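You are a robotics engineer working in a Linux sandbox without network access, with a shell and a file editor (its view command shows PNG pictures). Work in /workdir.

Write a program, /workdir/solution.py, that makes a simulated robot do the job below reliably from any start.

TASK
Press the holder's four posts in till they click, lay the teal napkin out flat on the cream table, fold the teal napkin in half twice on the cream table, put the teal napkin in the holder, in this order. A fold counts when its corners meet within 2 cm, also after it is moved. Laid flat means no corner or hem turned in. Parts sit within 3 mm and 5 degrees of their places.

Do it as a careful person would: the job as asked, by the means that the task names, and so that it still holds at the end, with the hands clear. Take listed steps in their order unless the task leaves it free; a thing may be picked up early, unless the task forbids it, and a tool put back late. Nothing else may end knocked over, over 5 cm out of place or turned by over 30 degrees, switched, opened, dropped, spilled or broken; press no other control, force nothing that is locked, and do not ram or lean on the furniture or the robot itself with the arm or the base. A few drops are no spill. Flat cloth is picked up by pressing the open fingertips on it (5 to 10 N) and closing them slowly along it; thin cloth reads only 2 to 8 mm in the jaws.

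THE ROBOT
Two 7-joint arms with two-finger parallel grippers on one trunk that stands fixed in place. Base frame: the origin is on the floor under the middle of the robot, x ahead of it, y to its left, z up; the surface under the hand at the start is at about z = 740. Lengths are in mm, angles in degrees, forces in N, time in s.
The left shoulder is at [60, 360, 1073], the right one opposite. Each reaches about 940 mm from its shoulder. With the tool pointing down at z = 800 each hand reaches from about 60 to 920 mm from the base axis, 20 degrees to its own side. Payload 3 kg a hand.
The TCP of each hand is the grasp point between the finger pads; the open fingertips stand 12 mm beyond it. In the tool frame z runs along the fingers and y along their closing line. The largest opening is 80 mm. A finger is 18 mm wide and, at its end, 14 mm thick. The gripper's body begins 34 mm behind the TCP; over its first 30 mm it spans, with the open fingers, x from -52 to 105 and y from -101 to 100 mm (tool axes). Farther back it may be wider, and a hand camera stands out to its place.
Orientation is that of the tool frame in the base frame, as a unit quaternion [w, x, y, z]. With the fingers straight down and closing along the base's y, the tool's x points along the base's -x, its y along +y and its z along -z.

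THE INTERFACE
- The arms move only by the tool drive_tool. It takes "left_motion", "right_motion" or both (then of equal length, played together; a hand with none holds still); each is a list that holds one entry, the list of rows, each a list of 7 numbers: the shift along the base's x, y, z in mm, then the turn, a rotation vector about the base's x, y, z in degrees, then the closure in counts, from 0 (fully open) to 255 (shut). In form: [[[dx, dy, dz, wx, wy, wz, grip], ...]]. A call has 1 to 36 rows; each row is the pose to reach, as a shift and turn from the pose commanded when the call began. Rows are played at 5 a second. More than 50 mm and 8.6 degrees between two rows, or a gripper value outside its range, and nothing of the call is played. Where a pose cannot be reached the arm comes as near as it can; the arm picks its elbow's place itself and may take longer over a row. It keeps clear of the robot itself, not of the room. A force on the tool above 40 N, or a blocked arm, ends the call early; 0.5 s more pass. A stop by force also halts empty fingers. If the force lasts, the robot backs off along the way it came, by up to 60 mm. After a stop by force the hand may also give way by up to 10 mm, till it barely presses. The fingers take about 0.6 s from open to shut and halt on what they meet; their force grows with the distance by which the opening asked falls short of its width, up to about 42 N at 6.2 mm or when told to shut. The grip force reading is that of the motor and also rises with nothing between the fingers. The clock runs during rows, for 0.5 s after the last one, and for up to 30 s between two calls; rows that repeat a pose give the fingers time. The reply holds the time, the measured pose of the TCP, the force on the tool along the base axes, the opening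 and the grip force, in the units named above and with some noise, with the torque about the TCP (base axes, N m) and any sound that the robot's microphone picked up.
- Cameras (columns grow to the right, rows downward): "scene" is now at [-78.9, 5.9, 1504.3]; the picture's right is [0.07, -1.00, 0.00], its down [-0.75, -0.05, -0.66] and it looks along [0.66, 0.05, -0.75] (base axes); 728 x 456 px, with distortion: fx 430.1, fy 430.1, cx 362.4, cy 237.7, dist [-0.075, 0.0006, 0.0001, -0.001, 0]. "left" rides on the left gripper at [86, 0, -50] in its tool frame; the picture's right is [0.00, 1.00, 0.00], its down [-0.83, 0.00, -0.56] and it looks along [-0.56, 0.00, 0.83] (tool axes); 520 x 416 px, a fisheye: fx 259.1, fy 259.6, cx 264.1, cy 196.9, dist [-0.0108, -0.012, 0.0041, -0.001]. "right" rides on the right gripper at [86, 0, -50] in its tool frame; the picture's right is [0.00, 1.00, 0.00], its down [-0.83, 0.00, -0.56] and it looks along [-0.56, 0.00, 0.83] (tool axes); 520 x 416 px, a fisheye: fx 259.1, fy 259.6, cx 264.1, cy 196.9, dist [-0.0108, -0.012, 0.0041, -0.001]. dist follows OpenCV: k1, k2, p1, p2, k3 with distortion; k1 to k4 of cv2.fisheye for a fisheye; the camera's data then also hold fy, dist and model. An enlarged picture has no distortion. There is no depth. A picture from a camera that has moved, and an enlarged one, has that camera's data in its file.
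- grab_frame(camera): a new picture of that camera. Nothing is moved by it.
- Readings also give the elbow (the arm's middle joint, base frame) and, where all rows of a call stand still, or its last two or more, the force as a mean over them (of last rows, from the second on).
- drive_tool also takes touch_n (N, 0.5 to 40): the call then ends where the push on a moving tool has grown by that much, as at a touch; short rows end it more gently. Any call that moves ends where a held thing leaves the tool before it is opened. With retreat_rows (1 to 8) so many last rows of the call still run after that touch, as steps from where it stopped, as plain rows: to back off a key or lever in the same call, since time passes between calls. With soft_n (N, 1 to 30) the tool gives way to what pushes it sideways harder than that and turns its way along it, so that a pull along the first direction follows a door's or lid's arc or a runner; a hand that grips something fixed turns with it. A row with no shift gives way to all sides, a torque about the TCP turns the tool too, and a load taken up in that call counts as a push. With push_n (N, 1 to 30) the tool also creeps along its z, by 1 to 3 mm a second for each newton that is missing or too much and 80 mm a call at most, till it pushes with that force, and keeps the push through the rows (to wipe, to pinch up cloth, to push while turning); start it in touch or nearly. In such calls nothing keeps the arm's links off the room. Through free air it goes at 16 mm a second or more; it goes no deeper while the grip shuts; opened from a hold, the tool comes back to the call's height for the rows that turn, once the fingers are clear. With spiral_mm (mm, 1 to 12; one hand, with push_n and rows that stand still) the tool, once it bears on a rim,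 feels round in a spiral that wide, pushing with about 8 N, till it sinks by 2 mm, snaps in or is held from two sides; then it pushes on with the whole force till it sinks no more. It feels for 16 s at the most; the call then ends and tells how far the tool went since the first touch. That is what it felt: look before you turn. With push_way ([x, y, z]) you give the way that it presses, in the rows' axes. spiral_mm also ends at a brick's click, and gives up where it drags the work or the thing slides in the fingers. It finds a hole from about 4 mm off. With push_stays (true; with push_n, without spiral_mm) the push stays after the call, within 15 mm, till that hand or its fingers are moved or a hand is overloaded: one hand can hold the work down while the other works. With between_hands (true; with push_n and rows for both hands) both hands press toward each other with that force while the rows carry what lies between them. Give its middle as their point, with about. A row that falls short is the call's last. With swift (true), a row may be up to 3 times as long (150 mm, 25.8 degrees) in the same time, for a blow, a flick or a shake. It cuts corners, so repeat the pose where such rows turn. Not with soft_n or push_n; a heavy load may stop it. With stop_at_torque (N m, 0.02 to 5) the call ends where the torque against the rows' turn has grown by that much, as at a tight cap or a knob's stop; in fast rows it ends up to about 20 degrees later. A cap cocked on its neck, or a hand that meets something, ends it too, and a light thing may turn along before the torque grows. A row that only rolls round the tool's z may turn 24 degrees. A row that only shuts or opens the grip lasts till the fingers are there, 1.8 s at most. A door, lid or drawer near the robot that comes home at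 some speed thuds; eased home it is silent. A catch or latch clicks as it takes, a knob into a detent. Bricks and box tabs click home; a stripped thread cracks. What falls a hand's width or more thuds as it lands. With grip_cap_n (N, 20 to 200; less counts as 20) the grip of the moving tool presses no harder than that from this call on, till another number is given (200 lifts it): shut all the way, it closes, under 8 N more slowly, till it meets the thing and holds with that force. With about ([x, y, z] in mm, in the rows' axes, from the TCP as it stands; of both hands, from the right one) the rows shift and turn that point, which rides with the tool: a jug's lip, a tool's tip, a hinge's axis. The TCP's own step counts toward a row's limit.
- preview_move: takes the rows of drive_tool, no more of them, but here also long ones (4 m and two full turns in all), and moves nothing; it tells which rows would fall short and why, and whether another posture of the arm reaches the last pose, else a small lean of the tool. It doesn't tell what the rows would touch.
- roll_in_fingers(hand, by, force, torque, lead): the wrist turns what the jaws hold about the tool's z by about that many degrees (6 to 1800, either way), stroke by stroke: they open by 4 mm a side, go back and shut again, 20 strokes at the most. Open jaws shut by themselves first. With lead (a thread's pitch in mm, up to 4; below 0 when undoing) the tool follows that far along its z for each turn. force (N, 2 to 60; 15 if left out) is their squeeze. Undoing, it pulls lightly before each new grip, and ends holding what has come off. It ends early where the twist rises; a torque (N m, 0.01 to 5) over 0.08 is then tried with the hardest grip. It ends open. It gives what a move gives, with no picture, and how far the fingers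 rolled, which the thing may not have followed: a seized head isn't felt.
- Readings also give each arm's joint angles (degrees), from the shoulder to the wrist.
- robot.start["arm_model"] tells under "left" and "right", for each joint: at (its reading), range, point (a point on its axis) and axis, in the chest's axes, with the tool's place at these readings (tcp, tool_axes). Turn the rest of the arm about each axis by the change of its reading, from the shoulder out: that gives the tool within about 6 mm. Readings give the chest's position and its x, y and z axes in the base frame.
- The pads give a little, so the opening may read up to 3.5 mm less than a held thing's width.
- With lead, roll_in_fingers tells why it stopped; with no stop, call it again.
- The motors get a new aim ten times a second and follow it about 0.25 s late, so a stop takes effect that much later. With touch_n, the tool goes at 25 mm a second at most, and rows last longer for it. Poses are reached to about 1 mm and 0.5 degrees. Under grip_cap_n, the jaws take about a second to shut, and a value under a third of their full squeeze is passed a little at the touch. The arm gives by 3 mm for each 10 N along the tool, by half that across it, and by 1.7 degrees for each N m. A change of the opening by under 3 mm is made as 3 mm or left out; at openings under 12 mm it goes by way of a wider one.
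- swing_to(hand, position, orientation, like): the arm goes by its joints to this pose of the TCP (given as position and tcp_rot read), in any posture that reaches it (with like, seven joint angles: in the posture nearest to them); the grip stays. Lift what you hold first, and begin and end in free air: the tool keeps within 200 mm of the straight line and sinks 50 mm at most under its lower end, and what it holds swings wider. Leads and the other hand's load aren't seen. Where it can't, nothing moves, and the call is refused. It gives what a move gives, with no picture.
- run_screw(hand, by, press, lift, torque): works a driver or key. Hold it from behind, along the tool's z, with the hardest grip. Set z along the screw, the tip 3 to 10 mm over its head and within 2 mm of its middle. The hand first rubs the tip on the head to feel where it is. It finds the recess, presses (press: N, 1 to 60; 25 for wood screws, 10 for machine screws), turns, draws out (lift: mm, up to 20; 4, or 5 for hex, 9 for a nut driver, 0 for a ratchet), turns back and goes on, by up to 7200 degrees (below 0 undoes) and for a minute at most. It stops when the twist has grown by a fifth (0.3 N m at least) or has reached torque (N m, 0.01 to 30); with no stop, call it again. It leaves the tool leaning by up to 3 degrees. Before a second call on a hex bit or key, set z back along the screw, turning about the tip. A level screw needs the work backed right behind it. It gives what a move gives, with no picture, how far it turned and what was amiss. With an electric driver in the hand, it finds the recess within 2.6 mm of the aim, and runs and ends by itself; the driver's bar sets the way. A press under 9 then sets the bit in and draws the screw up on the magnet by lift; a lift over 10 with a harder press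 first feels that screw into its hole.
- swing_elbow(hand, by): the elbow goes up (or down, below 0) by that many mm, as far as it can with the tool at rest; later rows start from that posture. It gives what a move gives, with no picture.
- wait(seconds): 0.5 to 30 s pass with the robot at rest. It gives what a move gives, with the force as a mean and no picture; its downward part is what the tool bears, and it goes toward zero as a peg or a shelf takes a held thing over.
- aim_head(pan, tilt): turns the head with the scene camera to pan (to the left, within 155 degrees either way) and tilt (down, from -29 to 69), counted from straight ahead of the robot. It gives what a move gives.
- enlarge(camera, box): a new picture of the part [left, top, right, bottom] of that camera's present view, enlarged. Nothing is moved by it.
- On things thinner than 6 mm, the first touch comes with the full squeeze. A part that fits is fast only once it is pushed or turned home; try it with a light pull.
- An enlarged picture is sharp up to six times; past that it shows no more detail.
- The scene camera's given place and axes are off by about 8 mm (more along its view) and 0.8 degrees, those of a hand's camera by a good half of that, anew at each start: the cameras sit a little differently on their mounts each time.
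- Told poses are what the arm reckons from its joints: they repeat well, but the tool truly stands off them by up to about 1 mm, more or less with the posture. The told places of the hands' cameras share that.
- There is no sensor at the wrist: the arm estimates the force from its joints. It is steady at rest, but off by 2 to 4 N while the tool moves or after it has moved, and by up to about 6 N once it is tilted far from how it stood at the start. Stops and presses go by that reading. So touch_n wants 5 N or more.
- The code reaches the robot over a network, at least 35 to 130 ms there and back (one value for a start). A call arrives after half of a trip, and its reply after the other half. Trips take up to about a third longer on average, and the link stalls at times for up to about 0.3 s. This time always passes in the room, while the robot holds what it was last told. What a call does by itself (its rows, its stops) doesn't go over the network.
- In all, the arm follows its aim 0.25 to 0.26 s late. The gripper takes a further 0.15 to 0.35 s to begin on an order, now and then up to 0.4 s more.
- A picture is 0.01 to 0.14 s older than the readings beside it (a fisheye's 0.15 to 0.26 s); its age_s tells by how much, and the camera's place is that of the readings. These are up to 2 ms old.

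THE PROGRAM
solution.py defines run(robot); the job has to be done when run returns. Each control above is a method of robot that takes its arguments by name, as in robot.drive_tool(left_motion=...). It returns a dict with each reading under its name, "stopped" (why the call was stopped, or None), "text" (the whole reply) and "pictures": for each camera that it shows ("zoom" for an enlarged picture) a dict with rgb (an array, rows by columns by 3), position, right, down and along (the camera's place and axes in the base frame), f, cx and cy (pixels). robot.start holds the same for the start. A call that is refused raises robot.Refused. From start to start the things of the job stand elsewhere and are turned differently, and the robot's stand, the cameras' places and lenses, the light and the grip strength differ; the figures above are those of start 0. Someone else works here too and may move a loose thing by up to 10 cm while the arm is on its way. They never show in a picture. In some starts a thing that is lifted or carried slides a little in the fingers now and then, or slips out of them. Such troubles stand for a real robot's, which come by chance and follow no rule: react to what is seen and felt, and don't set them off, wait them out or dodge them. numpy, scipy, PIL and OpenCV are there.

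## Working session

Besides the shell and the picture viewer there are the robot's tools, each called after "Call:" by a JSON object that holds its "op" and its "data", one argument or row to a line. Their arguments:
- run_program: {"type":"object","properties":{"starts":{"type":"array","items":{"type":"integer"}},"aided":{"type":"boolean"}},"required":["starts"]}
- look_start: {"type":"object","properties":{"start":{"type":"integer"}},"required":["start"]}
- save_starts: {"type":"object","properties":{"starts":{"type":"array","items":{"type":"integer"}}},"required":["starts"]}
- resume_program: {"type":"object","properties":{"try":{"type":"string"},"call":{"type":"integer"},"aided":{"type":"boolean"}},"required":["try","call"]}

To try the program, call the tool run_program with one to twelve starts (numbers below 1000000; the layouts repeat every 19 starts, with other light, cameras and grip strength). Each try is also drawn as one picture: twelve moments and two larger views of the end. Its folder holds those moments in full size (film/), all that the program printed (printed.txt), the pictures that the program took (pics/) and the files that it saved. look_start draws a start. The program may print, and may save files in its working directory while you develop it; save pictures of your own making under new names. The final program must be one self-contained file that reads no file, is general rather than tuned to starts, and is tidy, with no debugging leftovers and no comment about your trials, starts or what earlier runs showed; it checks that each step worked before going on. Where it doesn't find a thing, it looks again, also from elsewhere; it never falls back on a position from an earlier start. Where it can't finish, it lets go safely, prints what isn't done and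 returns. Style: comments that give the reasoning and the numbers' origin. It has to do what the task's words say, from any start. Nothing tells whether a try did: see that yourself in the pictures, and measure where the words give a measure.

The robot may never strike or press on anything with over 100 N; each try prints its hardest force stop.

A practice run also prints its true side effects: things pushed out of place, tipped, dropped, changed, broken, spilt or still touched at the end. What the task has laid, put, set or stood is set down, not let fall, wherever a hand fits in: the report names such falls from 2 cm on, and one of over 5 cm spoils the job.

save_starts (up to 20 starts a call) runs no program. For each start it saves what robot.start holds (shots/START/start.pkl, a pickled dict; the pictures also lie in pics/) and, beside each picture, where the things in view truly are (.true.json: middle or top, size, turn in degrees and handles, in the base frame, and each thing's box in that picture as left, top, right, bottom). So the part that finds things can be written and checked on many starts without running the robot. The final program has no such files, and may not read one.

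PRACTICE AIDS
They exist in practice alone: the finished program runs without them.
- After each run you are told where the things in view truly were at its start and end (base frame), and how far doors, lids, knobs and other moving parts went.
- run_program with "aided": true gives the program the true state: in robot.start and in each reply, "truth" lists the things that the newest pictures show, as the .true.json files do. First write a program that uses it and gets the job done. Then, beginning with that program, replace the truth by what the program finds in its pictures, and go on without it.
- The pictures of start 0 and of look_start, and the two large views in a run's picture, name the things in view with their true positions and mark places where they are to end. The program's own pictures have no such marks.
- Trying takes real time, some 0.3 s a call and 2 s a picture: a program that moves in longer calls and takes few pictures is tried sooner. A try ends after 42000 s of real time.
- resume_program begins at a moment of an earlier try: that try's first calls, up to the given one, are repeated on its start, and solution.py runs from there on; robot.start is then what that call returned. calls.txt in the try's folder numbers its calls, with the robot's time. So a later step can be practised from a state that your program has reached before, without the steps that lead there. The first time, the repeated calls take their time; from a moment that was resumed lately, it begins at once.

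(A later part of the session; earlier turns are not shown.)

View /workdir/runs/164_start2004/film.png

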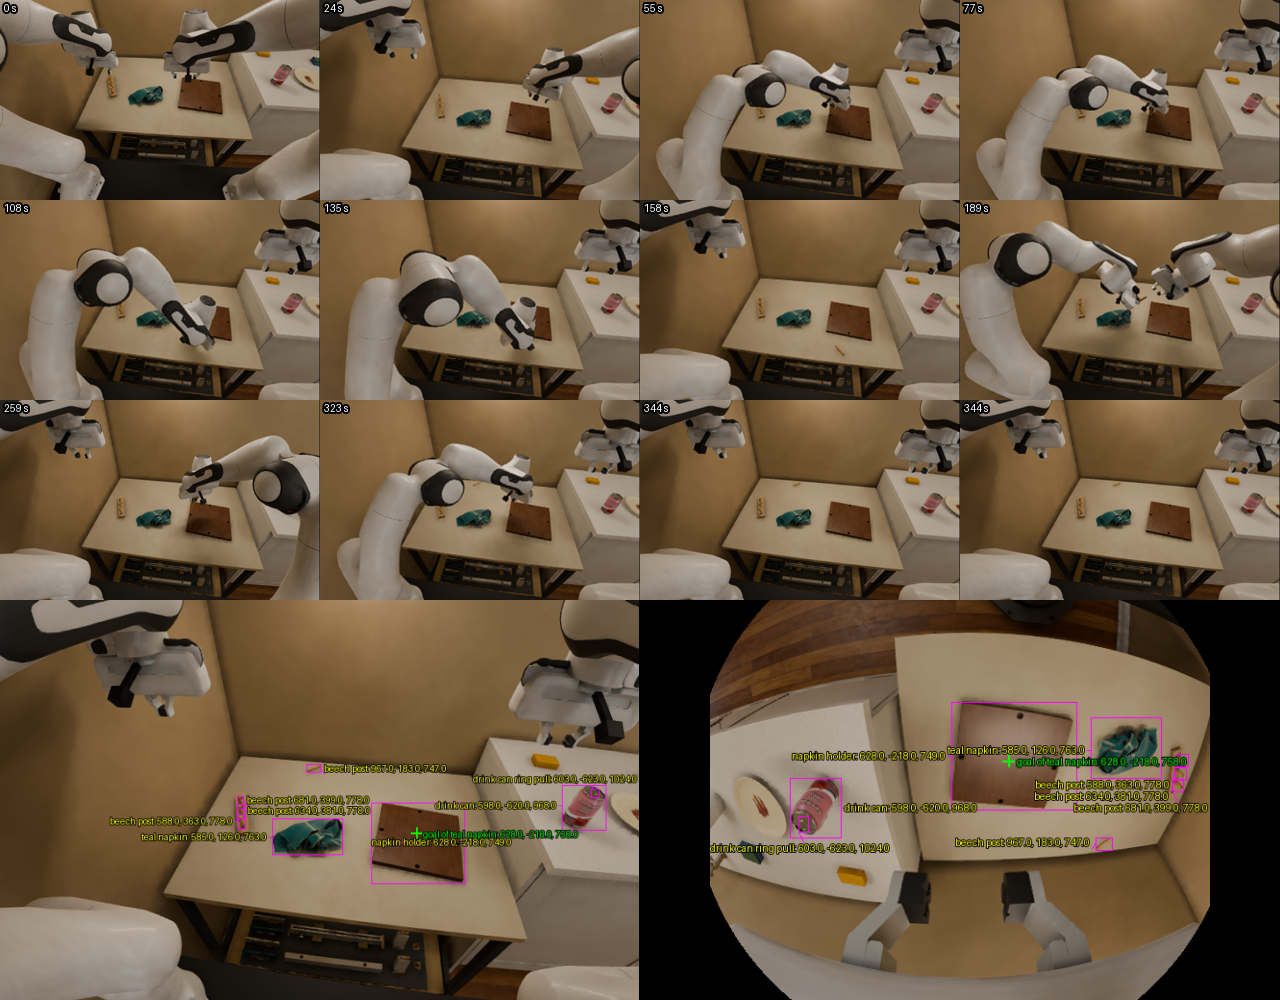

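```bash
cd /workdir; grep -v "# DEV$" src/d_posts.py
```

```text
# ---- Step 1: the posts ----

POST_HOLD = 41.0    # the TCP above a held post's foot: the post's top stays 6 mm under the palm
STRAIGHT_DOWN = [0.0, 0.0, -1.0]
SIGHT = 45.0        # with a held post's foot so high over a hole, the camera sees the hole past it
PECK = 4.0          # aiming so far under a rim presses on it with 13 N, as the arm gives 3 mm for 10 N
ENTERED = 3.2       # a foot that sinks so far is past the bevel of 2 mm; the catch is 10 mm down
# A hole takes a foot within 1 mm. Places to try, along and across the hand; a post can only swivel along it.
PECKS = ((-1.5, 0), (1.5, 0), (0, 1.3), (0, -1.3), (-3, 0), (3, 0))
LOOSE_SEEN = 0.5    # where no post is known to be: true ones score from 0.6, edges of other things under 0.5


class Posts:
    """Takes the posts from their block and presses them into the holder."""

    def __init__(self, room):
        self.room, self.rig = room, room.rig
        room.in_block = [0, 1, 2, 3] * 2    # each seat is tried twice
        self.loose = False                  # whether a post is out of the block and in no hand
        self.stood = None                   # where that post was stood, if it was
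        self.searches = 0                   # how often it has been sought in vain
        self.fumbles = 0                    # how often a lying post has not been got hold of
        self.uncovered = 0                  # how often the napkin has been moved away for the present post
        self.chance = np.random.default_rng(0)
        self.clicks = 0                     # the clicks heard before the present post
        self.offset = None                  # the TCP from a hole as seen, with the held post in it (hand's axes)

    def pose_over(self, hand, place, z, tilt=0.0, spare=0.0):
        """The pose that has a held post's foot at that place and height, or None."""
        return self.room.pose_at(hand, at(place, z + POST_HOLD), tilts=(tilt,), spare=spare)

    def lift(self, hand):
        self.rig.go({hand: self.rig.pose(hand).moved(22 * UP)}, speed=50)
        self.rig.go({hand: self.rig.pose(hand).at_height(TRAVEL_Z)})

    def crosswise(self, hand, pose):
        """That pose turned a quarter round the vertical, or None if the hand has no room for it."""
        return self.room.pose_at(hand, pose.p, pose.yaw, (90, -90), (pose.tilt,))

    def regrip_crosswise(self, hand, pose):
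        """Lets go of the standing post and shuts on it from a quarter turn away, which centres it both ways."""
        pose = self.crosswise(hand, pose) or pose
        self.rig.set_jaws([hand], POST_JAWS, rows=3)
        self.rig.go({hand: pose}, speed=60, rest=1)
        self.room.settle(hand, pose)
        self.rig.set_jaws([hand], 0.0, rows=3)

    def sight_hole(self, hand, pose):
        """Where the hand's camera puts the hole under that pose, or None."""
        self.room.travel(hand, pose.at_height(HOLDER_Z + POST_HOLD + SIGHT), rest=2)
        return find_hole(self.room.look(hand), pose.p[:2], 14.0)

    def doubt_seats(self):
        """Has the seats that were thought to be empty tried once more."""
        self.room.in_block += [k for k in range(4) if k not in self.room.in_block]

    def take_from_block(self):
        """Takes the farthest post with the left hand, which may tilt for those close to its shoulder."""
        if not self.room.in_block:      # one has been knocked out of it
            self.loose = True
            return None
        while not self.room.sight_block():
            if not self.uncover():
                raise Trouble("the posts' block could not be made out")
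        places = placed(SEATS, self.room.block)
        seat = max(self.room.in_block, key=lambda k: dist(places[k], SHOULDER["left"][:2]))
        # Within 55 degrees of crosswise, the fingers pass between the neighbours.
        pose = self.room.pose_at("left", at(places[seat], POST_FOOT_Z + POST_HOLD), wrap(self.room.block[2], 180),
                                 range(-55, 56, 5), (0, -10, -20, -30))
        if pose is None:
            raise Trouble("a post in the block is out of reach")
        self.room.in_block.remove(seat)
        if not self.room.grip_post("left", pose, POST_FOOT_Z):
            if self.uncover(placed(SEATS, self.room.block), 40.0):
                self.doubt_seats()
            return None
        self.room.in_block = [k for k in self.room.in_block if k != seat]
        # The seat is a hole at the holder's height, and this is where the hand stands with the post in it.
        # Measuring that takes out both the camera's error and the post's place in the jaws.
        pose = self.rig.pose("left")
        self.rig.go({"left": pose.moved(22 * UP)}, speed=50)
        hole = self.sight_hole("left", pose)
        self.offset = None if hole is None else placed(pose.p[:2] - hole, (0, 0, -pose.yaw))
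        if not self.room.holds_post("left") and find_upright_post(
                self.room.look("left"), self.room.cream["left"], pose.p, POST_FOOT_Z, 4.0)[1] > POST_SEEN:
            self.room.in_block.append(seat)     # it has slid back into its seat
            return None
        return "left"

    def take_upright(self, place, foot_z, hole):
        """Takes a post that stands free, if it can with a hand that reaches the hole."""
        for hand in sorted(HANDS, key=lambda h: not self.reached_by(h, hole)):
            pose = self.room.pose_at(hand, at(place, foot_z + POST_HOLD + 1), tilts=(0, 15, -20))
            if pose is not None:
                self.room.park([OTHER[hand]])
                if not self.room.grip_post(hand, pose, foot_z):
                    return None
                if foot_z == self.room.level_at(place):
                    self.regrip_crosswise(hand, self.rig.pose(hand))
                self.lift(hand)
                return hand
        return None

    def lying_grips(self, post, level, offsets, turns, tilts, jaws):
        """(hand, pose) of the clear grips on a lying post, the plainest first.

        Offsets are along and across the post, turns count from its direction; some chance varies a second try.
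        """
        grips = []
        for hand, offset, turn, tilt in itertools.product(HANDS, offsets, turns, tilts):
            place = at(placed(offset, post), level + dip(tilt) + 1.5)
            middle = bearing(hand, place) + np.mean(ROLL_RANGE[hand])
            pose = tilted(place, middle + wrap(post[2] + turn - middle), tilt)
            if self.room.clear(hand, pose, jaws) and reaches(hand, pose.at_height(TRAVEL_Z)):
                cost = abs(wrap(turn, 90)) + abs(tilt) + 0.5 * np.linalg.norm(offset) - min(self.room.leeway(pose, jaws), 10)
                grips.append((cost + 10 * self.fumbles * self.chance.random(), hand, pose))
        return [grip[1:] for grip in sorted(grips, key=lambda grip: grip[0])]

    def grip_lying(self, hand, pose, jaws, width):
        """Comes straight down to that pose and shuts the jaws; True if they then read that width."""
        self.room.park([OTHER[hand]])
        self.room.travel(hand, pose.at_height(TRAVEL_Z + 30), opening=jaws)
        self.room.settle(hand, pose.at_height(TRAVEL_Z + 30))
        self.rig.go({hand: pose.at_height(HOLDER_Z + 85)}, speed=60)     # the fingers are still over any post
        self.room.settle(hand, pose.at_height(HOLDER_Z + 85))
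        self.rig.go({hand: pose}, touch_n=8)
        if self.rig.pose(hand).p[2] < pose.p[2] + 4:
            self.rig.set_jaws([hand], 0.0, rows=3)
        if abs(self.rig.width(hand) - width) < 4.0:
            return True
        self.fumbles += 1
        self.rig.set_jaws([hand], jaws, rows=3)
        self.rig.go({hand: self.rig.pose(hand).at_height(TRAVEL_Z)}, speed=150)
        return False

    def free_lying(self, post, level):
        """Lays a post that lies hemmed in on open table, or else slides the holder away from it."""
        room, tilts = self.room, (0, 12, 18, -15, -28, -40)
        spot, along = room.open_spot(90.0), [(shift, 0) for shift in (0, -12, 12, -22, 22, -29, 29)]
        askew = [turn for turn in range(-180, 180, 6) if 30 < abs(wrap(turn, 180)) < 75]
        # Across it anywhere; where it lies along a rim, from end to end; or askew, which turns it square to the jaws.
        for offsets, turns, jaws, width in ((along, (0, 25, -25, 180, 155, -155), POST_JAWS, 2 * POST_RADIUS),
                                            ([(0, 0), (0, 5.5), (0, -5.5)], (90, -90, 82, -82, 98, -98), FULL_OPEN, POST_LENGTH),
                                            (along, askew, 66.0, 2 * POST_RADIUS)):
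            for hand, pose in self.lying_grips(post, level, offsets, turns, tilts, jaws):
                down = room.pose_at(hand, at(spot, pose.p[2] - level + TABLE_Z + 1), pose.yaw, tilts=(pose.tilt,))
                if down is None:
                    continue
                if self.grip_lying(hand, pose, jaws, width):
                    self.lift(hand)
                    room.travel(hand, down.moved(30 * UP))
                    self.rig.go({hand: down}, touch_n=7)
                    self.rig.set_jaws([hand], jaws, rows=6)
                    self.rig.go({hand: self.rig.pose(hand).at_height(TRAVEL_Z)}, speed=100)
                return
        self.fumbles += 1
        if level == TABLE_Z and np.abs(own_places(post, room.holder)).max() > HOLDER_SIDE / 2 + 90:
            raise Trouble("a post has rolled to where no hand gets at it")
        if room.seated and level == TABLE_Z:
            room.slide_holder(room.holder + at(60 * unit(room.holder[:2] - post[:2]), 0), 20, 20)

    def take_lying(self, post, level):
        """One hand takes a lying post by its foot and offers the ball to the other, which is returned."""
        # The ball must point away from the camera, where the hand's body is short.
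        grips = self.lying_grips(post, level, [(12.0 - POST_LENGTH / 2, 0.0)], range(-30, 31, 10), (0, 12, -15, -28), POST_JAWS)
        if not grips or self.fumbles % 3 == 2:
            self.fumbles += bool(grips)
            return self.free_lying(post, level)
        giver, pose = grips[0]
        taker = OTHER[giver]
        if not self.grip_lying(giver, pose, POST_JAWS, 2 * POST_RADIUS):
            return None
        self.lift(giver)
        # Each hand leans by 45 degrees, and their jaws cross, so that the second pair sets the post straight.
        toward = np.array([0.0, -SIDE[giver]])
        offer = tilted(at((self.room.table[0] - 100, 0.0), 930.0), angle_of(toward), pose.tilt + 45)
        if not self.room.travel(giver, Pose(offer.p, offer.yaw, pose.tilt * toward)):
            return giver
        self.rig.go({giver: offer}, rest=1)
        self.room.settle(giver, offer)
        along, under = unit(at(toward, 1)), unit(at(toward, -1))
        take = Pose(offer.p + (pose.p[2] - level - POST_RADIUS) * under + (POST_HOLD + 5 - 12) * along, 0.0, -45 * toward)
        self.rig.go({taker: take.moved(90 * along)}, opening=POST_JAWS)
        self.room.settle(taker, take.moved(90 * along))
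        self.rig.go({taker: take}, speed=60, rest=1)
        self.room.settle(taker, take)
        self.rig.set_jaws([taker], 0.0, rows=3)
        holder = taker if self.room.holds_post(taker) else giver
        self.rig.set_jaws([OTHER[holder]], POST_JAWS)
        self.rig.go({giver: offer.moved(-70 * along), taker: take.moved(70 * along)})
        self.rig.go({h: Pose(self.rig.pose(h).p + [0, 80 * SIDE[h], 0], self.rig.pose(h).yaw) for h in HANDS})
        self.room.park([OTHER[holder]])
        return holder

    def views_of_table(self):
        """The head's view, and then the hands' views behind what hides things from it."""
        table = self.room.table
        self.room.park()
        yield "scene", self.room.look_closely(placed(rectangle(*TABLE_SIZE), table))
        for hand in HANDS:
            for spot in ((120, 300), (120, 60), (-150, 250)):
                self.room.park([OTHER[hand]])
                place = within_reach(hand, placed(spot * np.array([1, SIDE[hand]]), table), 720.0)
                pose = self.room.pose_at(hand, at(place, 1000.0), tilts=(0, -20))
                if pose is not None and self.room.travel(hand, pose, rest=1):
                    yield hand, self.room.look(hand)

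    def examine(self, view, bar):
        """A close look at a patch of beech: (score, lying or not, pose or place, height of what bears it), or None."""
        room = self.room
        # Seen from its side, a lying post shows which end is the ball, and an upright one shows as such.
        hand = min(HANDS, key=lambda h: abs(dist(bar[:2], SHOULDER[h][:2]) - 550))
        side = bearing(hand, bar) + wrap(bar[2] + 90 - bearing(hand, bar), 180)
        inner = np.array(TABLE_SIZE) / 2 - 70
        spot = placed(np.clip(own_places(bar, room.table), -inner, inner), room.table)
        pose = room.pose_at(hand, at(within_reach(hand, spot, 760.0), HOLDER_Z + 120), side, tilts=(0, -20))
        room.park([OTHER[hand]])
        if pose is None or not room.travel(hand, pose, rest=1):
            return None
        close, cream, holes, fits = room.look(hand), room.cream[hand], placed(HOLES, room.holder), []
        for level in (TABLE_Z, HOLDER_Z):
            middle = view.on_level(view.project(at(bar, TABLE_Z + 12)), level + POST_RADIUS)[0]
            post, score = find_lying_post(close, cream, np.r_[middle, bar[2]], level)
            if room.level_at(post) == level:
                fits.append((score, True, post, level))
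            for z in (level,) if level == TABLE_Z else (level, level - 10):     # on the holder or in a hole
                place, score = find_upright_post(close, cream, middle + 25 * unit(view.eye[:2] - middle), z, 24.0)
                nearest = min(range(4), key=lambda k: dist(place, holes[k]))
                if dist(place, holes[nearest]) < 25 and nearest in room.seated:
                    continue
                shaft = close.sample(at(place, z) + np.arange(20.0, 55.0)[None, :, None] * UP, tints(close, cream))
                if (room.level_at(place) == level and (dist(place, holes[nearest]) < 5) == (z < level)
                        and np.median(yellowness(shaft)) > 0.0):     # the grain of the holder may look like a post
                    fits.append((score, False, place, z))
        return max(fits, key=lambda fit: fit[0], default=None)

    def seek(self):
        """The post that is neither in the block nor in the holder, as `examine` gives it; or None."""
        room = self.room
        stake = [at(p, z) for p in rectangle(16, 16) for z in (HOLDER_Z, POST_FOOT_Z + POST_LENGTH + 2)]
        known = [stake + at(placed(HOLES[k], room.holder), 0) for k in room.seated]
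        known += [stake + at(placed(SEATS[k], room.block), 0) for k in set(room.in_block)]
        known += [np.array([at(p, z) for p in placed(rectangle(*BLOCK_SIZE), room.block) for z in (TABLE_Z, BLOCK_Z)])]
        for camera, view in self.views_of_table():
            for _ in range(2):
                bar = find_beech_bar(view, room.cream[camera], room.table, known)
                if bar is None:
                    break
                if self.uncover([bar[:2]], 0.0):
                    return self.seek()
                found = self.examine(view, bar)
                if found and found[0] > LOOSE_SEEN:
                    return found
                known.append(np.array([at(p, TABLE_Z + 12) for p in placed(rectangle(60, 12), bar)]))
        return self.seek() if self.uncover() else None

    def uncover(self, places=None, margin=0.0):
        """Takes the napkin away if it lies at any of those places, or wherever it lies; up to twice for each post."""
        if self.uncovered == 2:
            return False
        self.room.park()
        outline = Outline(self.room.look_from(HEAD_AIMS[0]), self.room.cream["scene"], self.room.table, TABLE_Z + 10)
        if not outline.found or places is not None and max(map(outline.depth, places)) < -margin:
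            return False
        self.uncovered += 1
        Hands(self.room).heap_aside(outline, [] if places is None else places)
        self.rig.wait(4)    # a post may be rolling off it
        self.room.refind_block()
        return True

    def take_loose(self, hole):
        """Takes the post that was stood for the other hand, or seeks one that has fallen or been moved."""
        stood, self.stood, self.offset = self.stood, None, None
        if stood is not None:
            return self.take_upright(stood, TABLE_Z, hole)
        room = self.room
        self.rig.wait(6)    # a fallen post rolls on for some seconds
        room.refind_holder()
        room.refind_block()
        found = self.seek()
        if found is None:   # it is not on the table, so it may have dropped back into its seat
            self.loose, self.searches = False, self.searches + 1
            if self.searches > 2:
                raise Trouble("a post that fell is not to be found")
            self.doubt_seats()
            return None
        _, lying, post, level = found
        if lying and self.uncover(placed(rectangle(POST_LENGTH, 30.0), post), 10.0):
            return None
        return self.take_lying(post, level) if lying else self.take_upright(post, level, hole)

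    def push_down(self, hand, force):
        """Pushes straight down with shut jaws till the hand sinks no more, and returns the TCP's height."""
        for _ in range(5):
            self.rig.set_jaws([hand], 0.0, rest=4, push_n=force, push_way=STRAIGHT_DOWN)
            if self.rig.force(hand)[2] > 0.8 * force:
                break
        return self.rig.pose(hand).p[2]

    def peck(self, hand, pose):
        """Sets the held post down at that pose, lets it sink if it will, and returns the TCP's height.

        Rubbing it along, or pressing for long, would swivel it in the jaws.
        """
        over = pose.moved(3 * UP)
        self.rig.follow({hand: [self.rig.pose(hand).at_height(over.p[2] + PECK), over]}, speed=40, rest=1)
        self.room.settle(hand, over)
        aim = over.p[2]
        for step in (3 + PECK, 2.5, 2.5):
            self.rig.go({hand: self.rig.pose(hand).moved(-step * UP)}, speed=15)
            aim -= step
            if self.rig.pose(hand).p[2] - aim > 0.8 * PECK:
                break
        return self.rig.pose(hand).p[2]

    def bear(self, hand, pose):
        """Lowers the held post onto what it should just touch at that pose, and returns the TCP's height.

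        It feels its way from 30 mm up, since the post may have slid down in the fingers.
        """
        self.rig.go({hand: pose.moved(30 * UP)}, rest=1)
        for _ in range(3):
            if not self.rig.go({hand: pose.moved(5 * UP)}, touch_n=7)["stopped"]:
                break
            level = self.rig.pose(hand).p[2]
            if self.peck(hand, pose.at_height(level)) > level - ENTERED:    # else the touch was a false one
                return self.rig.pose(hand).p[2]
        return self.peck(hand, pose)

    def stand(self, hand):
        """Stands the held post on open table and leaves it."""
        spot = self.room.open_spot(80.0)
        pose = self.pose_over(hand, spot, TABLE_Z, self.rig.pose(hand).tilt) or self.pose_over(hand, spot, TABLE_Z)
        self.room.travel(hand, pose.moved(30 * UP))
        if self.room.holds_post(hand):
            self.bear(hand, pose)
            self.stood = spot
        self.room.let_go_post(hand)

    def aim(self, hand, pose):
        """The pose that has the held post's foot at the mouth of the hole near that pose, or None."""
        for _ in range(2):      # the second look is from straight above it, as at the block
            hole = self.sight_hole(hand, pose)
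            if hole is None:
                return None
            pose = Pose(at(hole, pose.p[2]), pose.yaw, pose.lean)
        offset, turned = self.offset, self.crosswise(hand, pose)
        if offset is None:
            # The camera's error turns with the hand, so a second look from a quarter turn away shows it.
            other = turned and self.sight_hole(hand, turned)
            swing = np.array([placed(np.eye(2), (0, 0, p.yaw)).T for p in (pose, turned or pose)])
            offset = np.zeros(2) if other is None else np.linalg.solve(swing[0] - swing[1], other - hole)
        return Pose(at(placed(offset, (*hole, pose.yaw)), pose.p[2]), pose.yaw, pose.lean)

    def set_in(self, hand, pose):
        """Feels for the hole round that pose; True once the foot has gone in."""
        rim = self.bear(hand, pose)
        if rim < pose.p[2] - ENTERED:
            return True
        for spot in PECKS:
            if self.clicked() or not self.room.holds_post(hand):
                break
            if self.peck(hand, Pose(at(placed(spot, (*pose.p[:2], pose.yaw)), rim), pose.yaw, pose.lean)) < rim - ENTERED:
                return True
        return False

    def clicked(self):
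        """Whether a catch has been heard to take since the last post was seated."""
        return self.rig.clicks > self.clicks

    def press_home(self, hand):
        """Presses the post that has entered a hole till it clicks."""
        for _ in range(3):
            if self.clicked() or not self.room.holds_post(hand):
                return
            self.push_down(hand, 12)    # down to the catch
            grip = self.rig.pose(hand)
            if self.clicked():
                return
            # The hard push goes on the ball: in a grip the post would jam, as the arm gives sideways.
            home = Pose(at(grip.p, POST_FOOT_Z + POST_LENGTH + TIP), grip.yaw)
            self.rig.set_jaws([hand], POST_JAWS, rows=3)
            self.rig.follow({hand: [grip.at_height(home.p[2] + 16), home.moved(16 * UP)]}, speed=100)
            self.rig.set_jaws([hand], 0.0)
            self.rig.go({hand: home.moved(-3 * UP)}, touch_n=7)
            if self.rig.pose(hand).p[2] > home.p[2] - 2:    # else there is no post under the fingers
                self.push_down(hand, 30)
            self.rig.go({hand: home.moved(16 * UP)}, speed=100)
            if not self.clicked():      # it is wedged aslant
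                self.rig.set_jaws([hand], POST_JAWS)
                self.rig.go({hand: grip}, touch_n=8)
                self.regrip_crosswise(hand, self.rig.pose(hand))

    def insert(self, hand, hole):
        """Presses the held post into that hole; True once it has clicked."""
        self.clicks = self.rig.clicks
        for _ in range(2):
            pose = self.pose_over(hand, placed(HOLES[hole], self.room.holder), HOLDER_Z, self.rig.pose(hand).tilt)
            if pose is None or not self.room.holds_post(hand):
                return False
            pose = self.aim(hand, pose)
            if pose is None:
                self.room.refind_holder()
                continue
            if self.room.holds_post(hand) and self.set_in(hand, pose):
                self.press_home(hand)
            if self.clicked():
                self.room.let_go_post(hand)
                self.room.seated.add(hole)
                self.fumbles = self.uncovered = 0
            else:
                self.lift(hand)
            break
        return self.clicked()

    def reached_by(self, hand, hole, tilt=0.0):
        place = placed(HOLES[hole], self.room.holder)
        return all(self.pose_over(hand, place, HOLDER_Z + lift, t, spare=5.0) for lift in (0, 60) for t in (0.0, tilt))

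    def draw_near(self, empty):
        """Slides the holder over open table to where the left hand reaches the most of those holes."""
        room = self.room
        room.park()
        chart, bare = room.bare_table()
        turn = (0, 0, room.holder[2])
        outline = Chart((0, 0), 200.0, chart.step).mask(placed(rectangle(HOLDER_SIDE, HOLDER_SIDE), turn))
        places = np.vstack([room.holder[:2], chart.grid(0)[ndimage.binary_erosion(bare, outline)][:, :2]])
        beyond = sum(np.linalg.norm(places + hole - SHOULDER["left"][:2], axis=1) > 735 for hole in placed(HOLES[empty], turn))
        best = np.argmin(1000 * beyond + np.linalg.norm(places - room.holder[:2], axis=1))
        if best:
            room.slide_holder(np.r_[places[best], room.holder[2]], 25, 45)

    def next_hole(self):
        """The farthest empty hole within reach. Only the left hand reaches the block, so it saves a change of hands."""
        room = self.room
        for hands in (HANDS[:1], HANDS, HANDS, HANDS):
            empty = sorted(set(range(4)) - room.seated, key=lambda k: -dist(placed(HOLES[k], room.holder), SHOULDER["left"][:2]))
            for hand, hole in itertools.product(hands, empty):
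                if self.reached_by(hand, hole):
                    return hole
            if len(hands) == 2:     # 620 mm from the shoulder, every hole lies within the 765 that a hand reaches upright
                room.slide_holder(np.r_[within_reach("right", room.holder, 620.0), room.holder[2]], 20, 20)
            elif room.seated and not self.loose:
                self.draw_near(empty)
        raise Trouble("a hole of the holder is out of reach")

    def run(self):
        self.uncover(placed(SEATS, self.room.block), POST_RADIUS)
        for _ in range(28):     # a post takes one round, two if it changes hands, more if it slips
            hole = self.next_hole()
            hand = self.take_loose(hole) if self.loose else self.take_from_block()
            if hand is None:
                continue
            self.loose = not (self.reached_by(hand, hole, self.rig.pose(hand).tilt) and self.insert(hand, hole))
            if len(self.room.seated) == 4:
                self.room.in_block = []
                return
            if self.loose and self.room.holds_post(hand):
                self.stand(hand)
            if not self.loose and hand == "right":
                self.room.park([hand])
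        raise Trouble("a post was lost or would not go in")
```

```bash
cd /workdir; md5sum solution.py runs/164_start2011/solution.py; for r in runs/164_start*; do echo "$r waits: $(grep ' wait' $r/calls.txt | cut -d' ' -f2 | tr '\n' ' ') pics $(ls $r/pics/*.png | wc -l)"; done; cat runs/164_start2000/pics/005_zoom.json | head -c 700; echo; ls runs/164_start2000/pics/*.png | xargs -n1 basename | sed 's/.png//' | tail -75 | tr '\n' ' '
python3 - <<'E'
import cv2,glob,numpy as np
fs=[f for f in sorted(glob.glob('/workdir/runs/164_start2004/pics/*.png')) if f.split('/')[-1][:3] in ('038','041','043','104','123','134','169','171','174','216','231','249')]
T=[cv2.putText(cv2.resize(cv2.imread(f),(390,312)),f.split('/')[-1],(3,14),0,.5,(255,255,255)) for f in fs]
cv2.imwrite('/workdir/v/a.png',np.vstack([np.hstack(T[i:i+4]) for i in (0,4,8)]))
E
```

```text
d63e7e49f6e1ca83f03de9ef7c8c3de0  solution.py
d63e7e49f6e1ca83f03de9ef7c8c3de0  runs/164_start2011/solution.py
runs/164_start2000 waits:  pics 121
runs/164_start2001 waits:  pics 374
runs/164_start2002 waits: 67.0  pics 133
runs/164_start2003 waits:  pics 117
runs/164_start2004 waits: 148.1 329.8  pics 45
runs/164_start2005 waits: 185.6 228.0 313.4  pics 197
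runs/164_start2006 waits: 65.0 108.9 118.2 340.0  pics 243
runs/164_start2007 waits:  pics 212
runs/164_start2008 waits: 72.1  pics 356
runs/164_start2009 waits:  pics 129
runs/164_start2010 waits:  pics 115
runs/164_start2011 waits:  pics 294
{"position": [-75.2, 12.5, 1511.2], "right": [0.1389, -0.9903, 0.0], "down": [-0.6883, -0.0965, -0.719], "along": [0.712, 0.0999, -0.695], "f": 1391.8, "cx": -220.3, "cy": 61.4, "age_s": 0.049}
265_scene 266_scene 267_zoom 270_left 288_scene 289_zoom 292_left 293_right 314_scene 315_zoom 318_left 319_right 340_scene 341_zoom 344_left 345_right 367_scene 368_zoom 370_right 374_left 377_scene 378_zoom 381_left 382_right 404_scene 405_zoom 407_right 411_left 414_scene 415_zoom 418_left 419_right 443_scene 444_zoom 446_right 448_right 452_left 454_left 457_scene 458_zoom 461_left 462_right 478_left 479_right 481_left 482_right 485_left 486_right 497_scene 498_zoom 500_left 501_zoom 505_right 506_zoom 509_scene 511_right 521_scene 522_scene 523_zoom 526_left 527_right 535_left 539_scene 540_zoom 541_scene 542_zoom 551_scene 552_zoom 554_right 555_zoom 558_scene 560_right 573_scene 575_right 585_scene 
```

View /workdir/v/a.png

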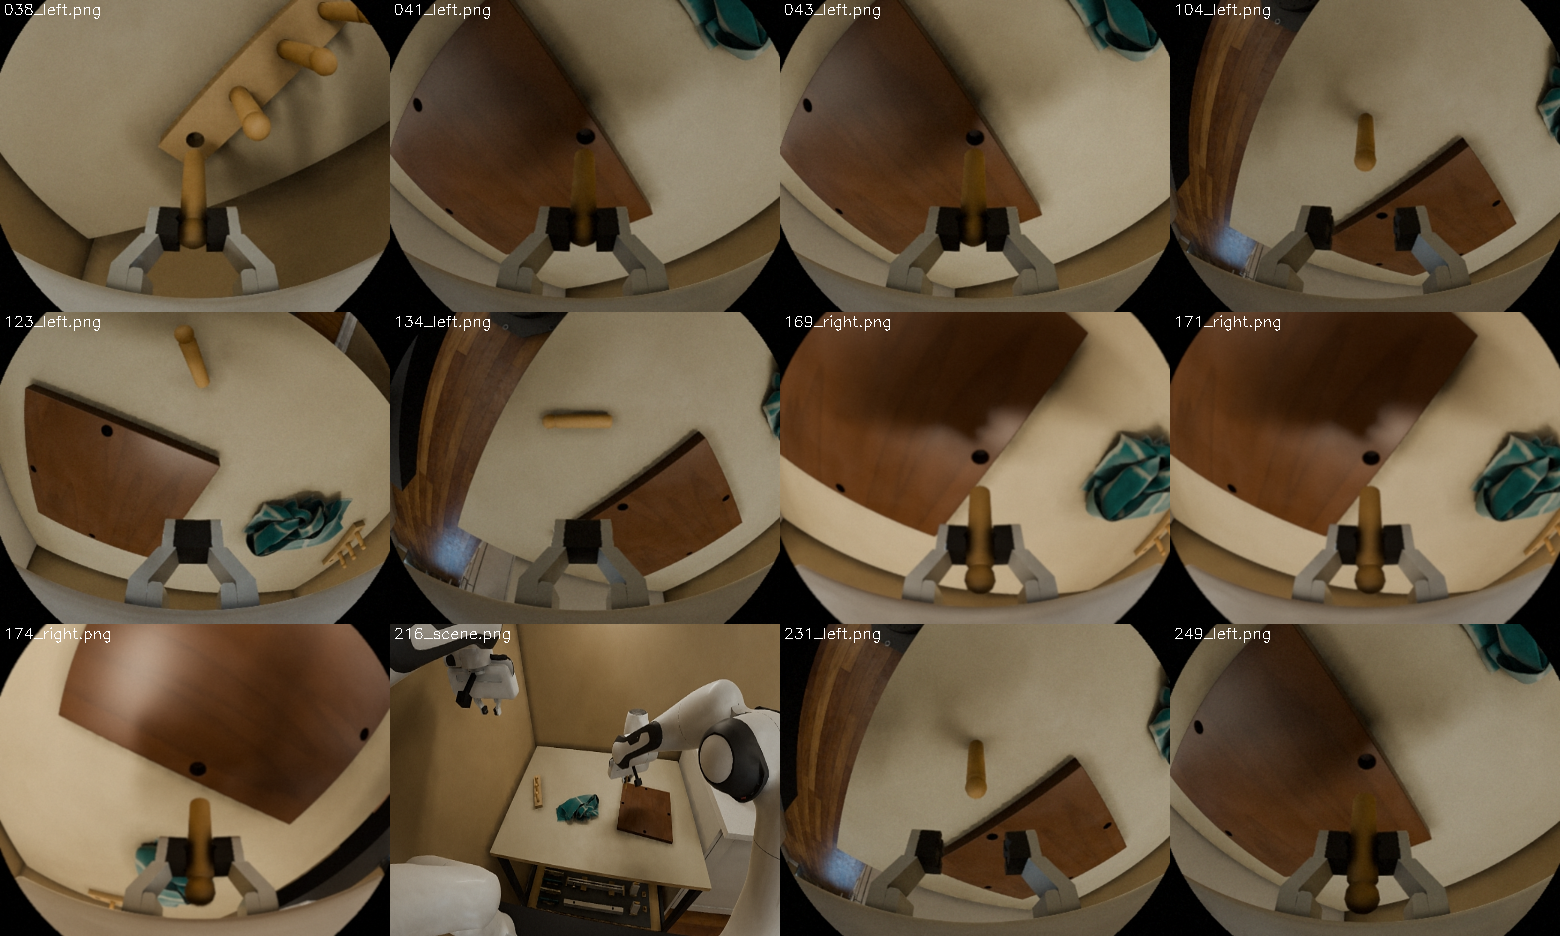

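```bash
cd /workdir; python3 - <<'E'
import cv2,glob,numpy as np,re
A=[];B=[];W=[]
def tile(f,t,size=(400,330)): return cv2.putText(cv2.resize(np.clip(cv2.imread(f)*1.25,0,255).astype(np.uint8),size,interpolation=cv2.INTER_AREA),t,(3,14),0,.5,(255,255,255))
for r in sorted(glob.glob('runs/164_start*')):
    if r.endswith('2004'): continue
    fs=sorted(glob.glob(r+'/pics/*.png'),key=lambda f:int(f.split('/')[-1].split('_')[0])); s=''.join(f.split('_')[-1][0] for f in fs)
    M=list(re.finditer('zlrlrlrlrsz',s)); print(r[-4:],'first folds',len(M))
    A.append(tile(fs[M[-1].start()],r[-4:]))
    k=list(re.finditer('sz[lr]z',s))[-1].start(); B.append(tile(fs[k+1],r[-4:]))
    for k in [m.start() for m in re.finditer('sssz',s)][:4]: W.append(tile(fs[k+3],r[-4:]+' '+fs[k+3].split('/')[-1],(530,300)))
def sheet(T,n,name):
    while len(T)%n: T.append(T[0]*0)
    cv2.imwrite(name,np.vstack([np.hstack(T[i:i+n]) for i in range(0,len(T),n)]))
sheet(A,4,'v/flat164.png'); sheet(B,4,'v/end164.png'); sheet(W,3,'v/seek164.png')
E
```

```text
2000 first folds 1
2001 first folds 5
2002 first folds 1
2003 first folds 1
2005 first folds 1
2006 first folds 2
2007 first folds 3
2008 first folds 3
2009 first folds 1
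2010 first folds 1
2011 first folds 3
```

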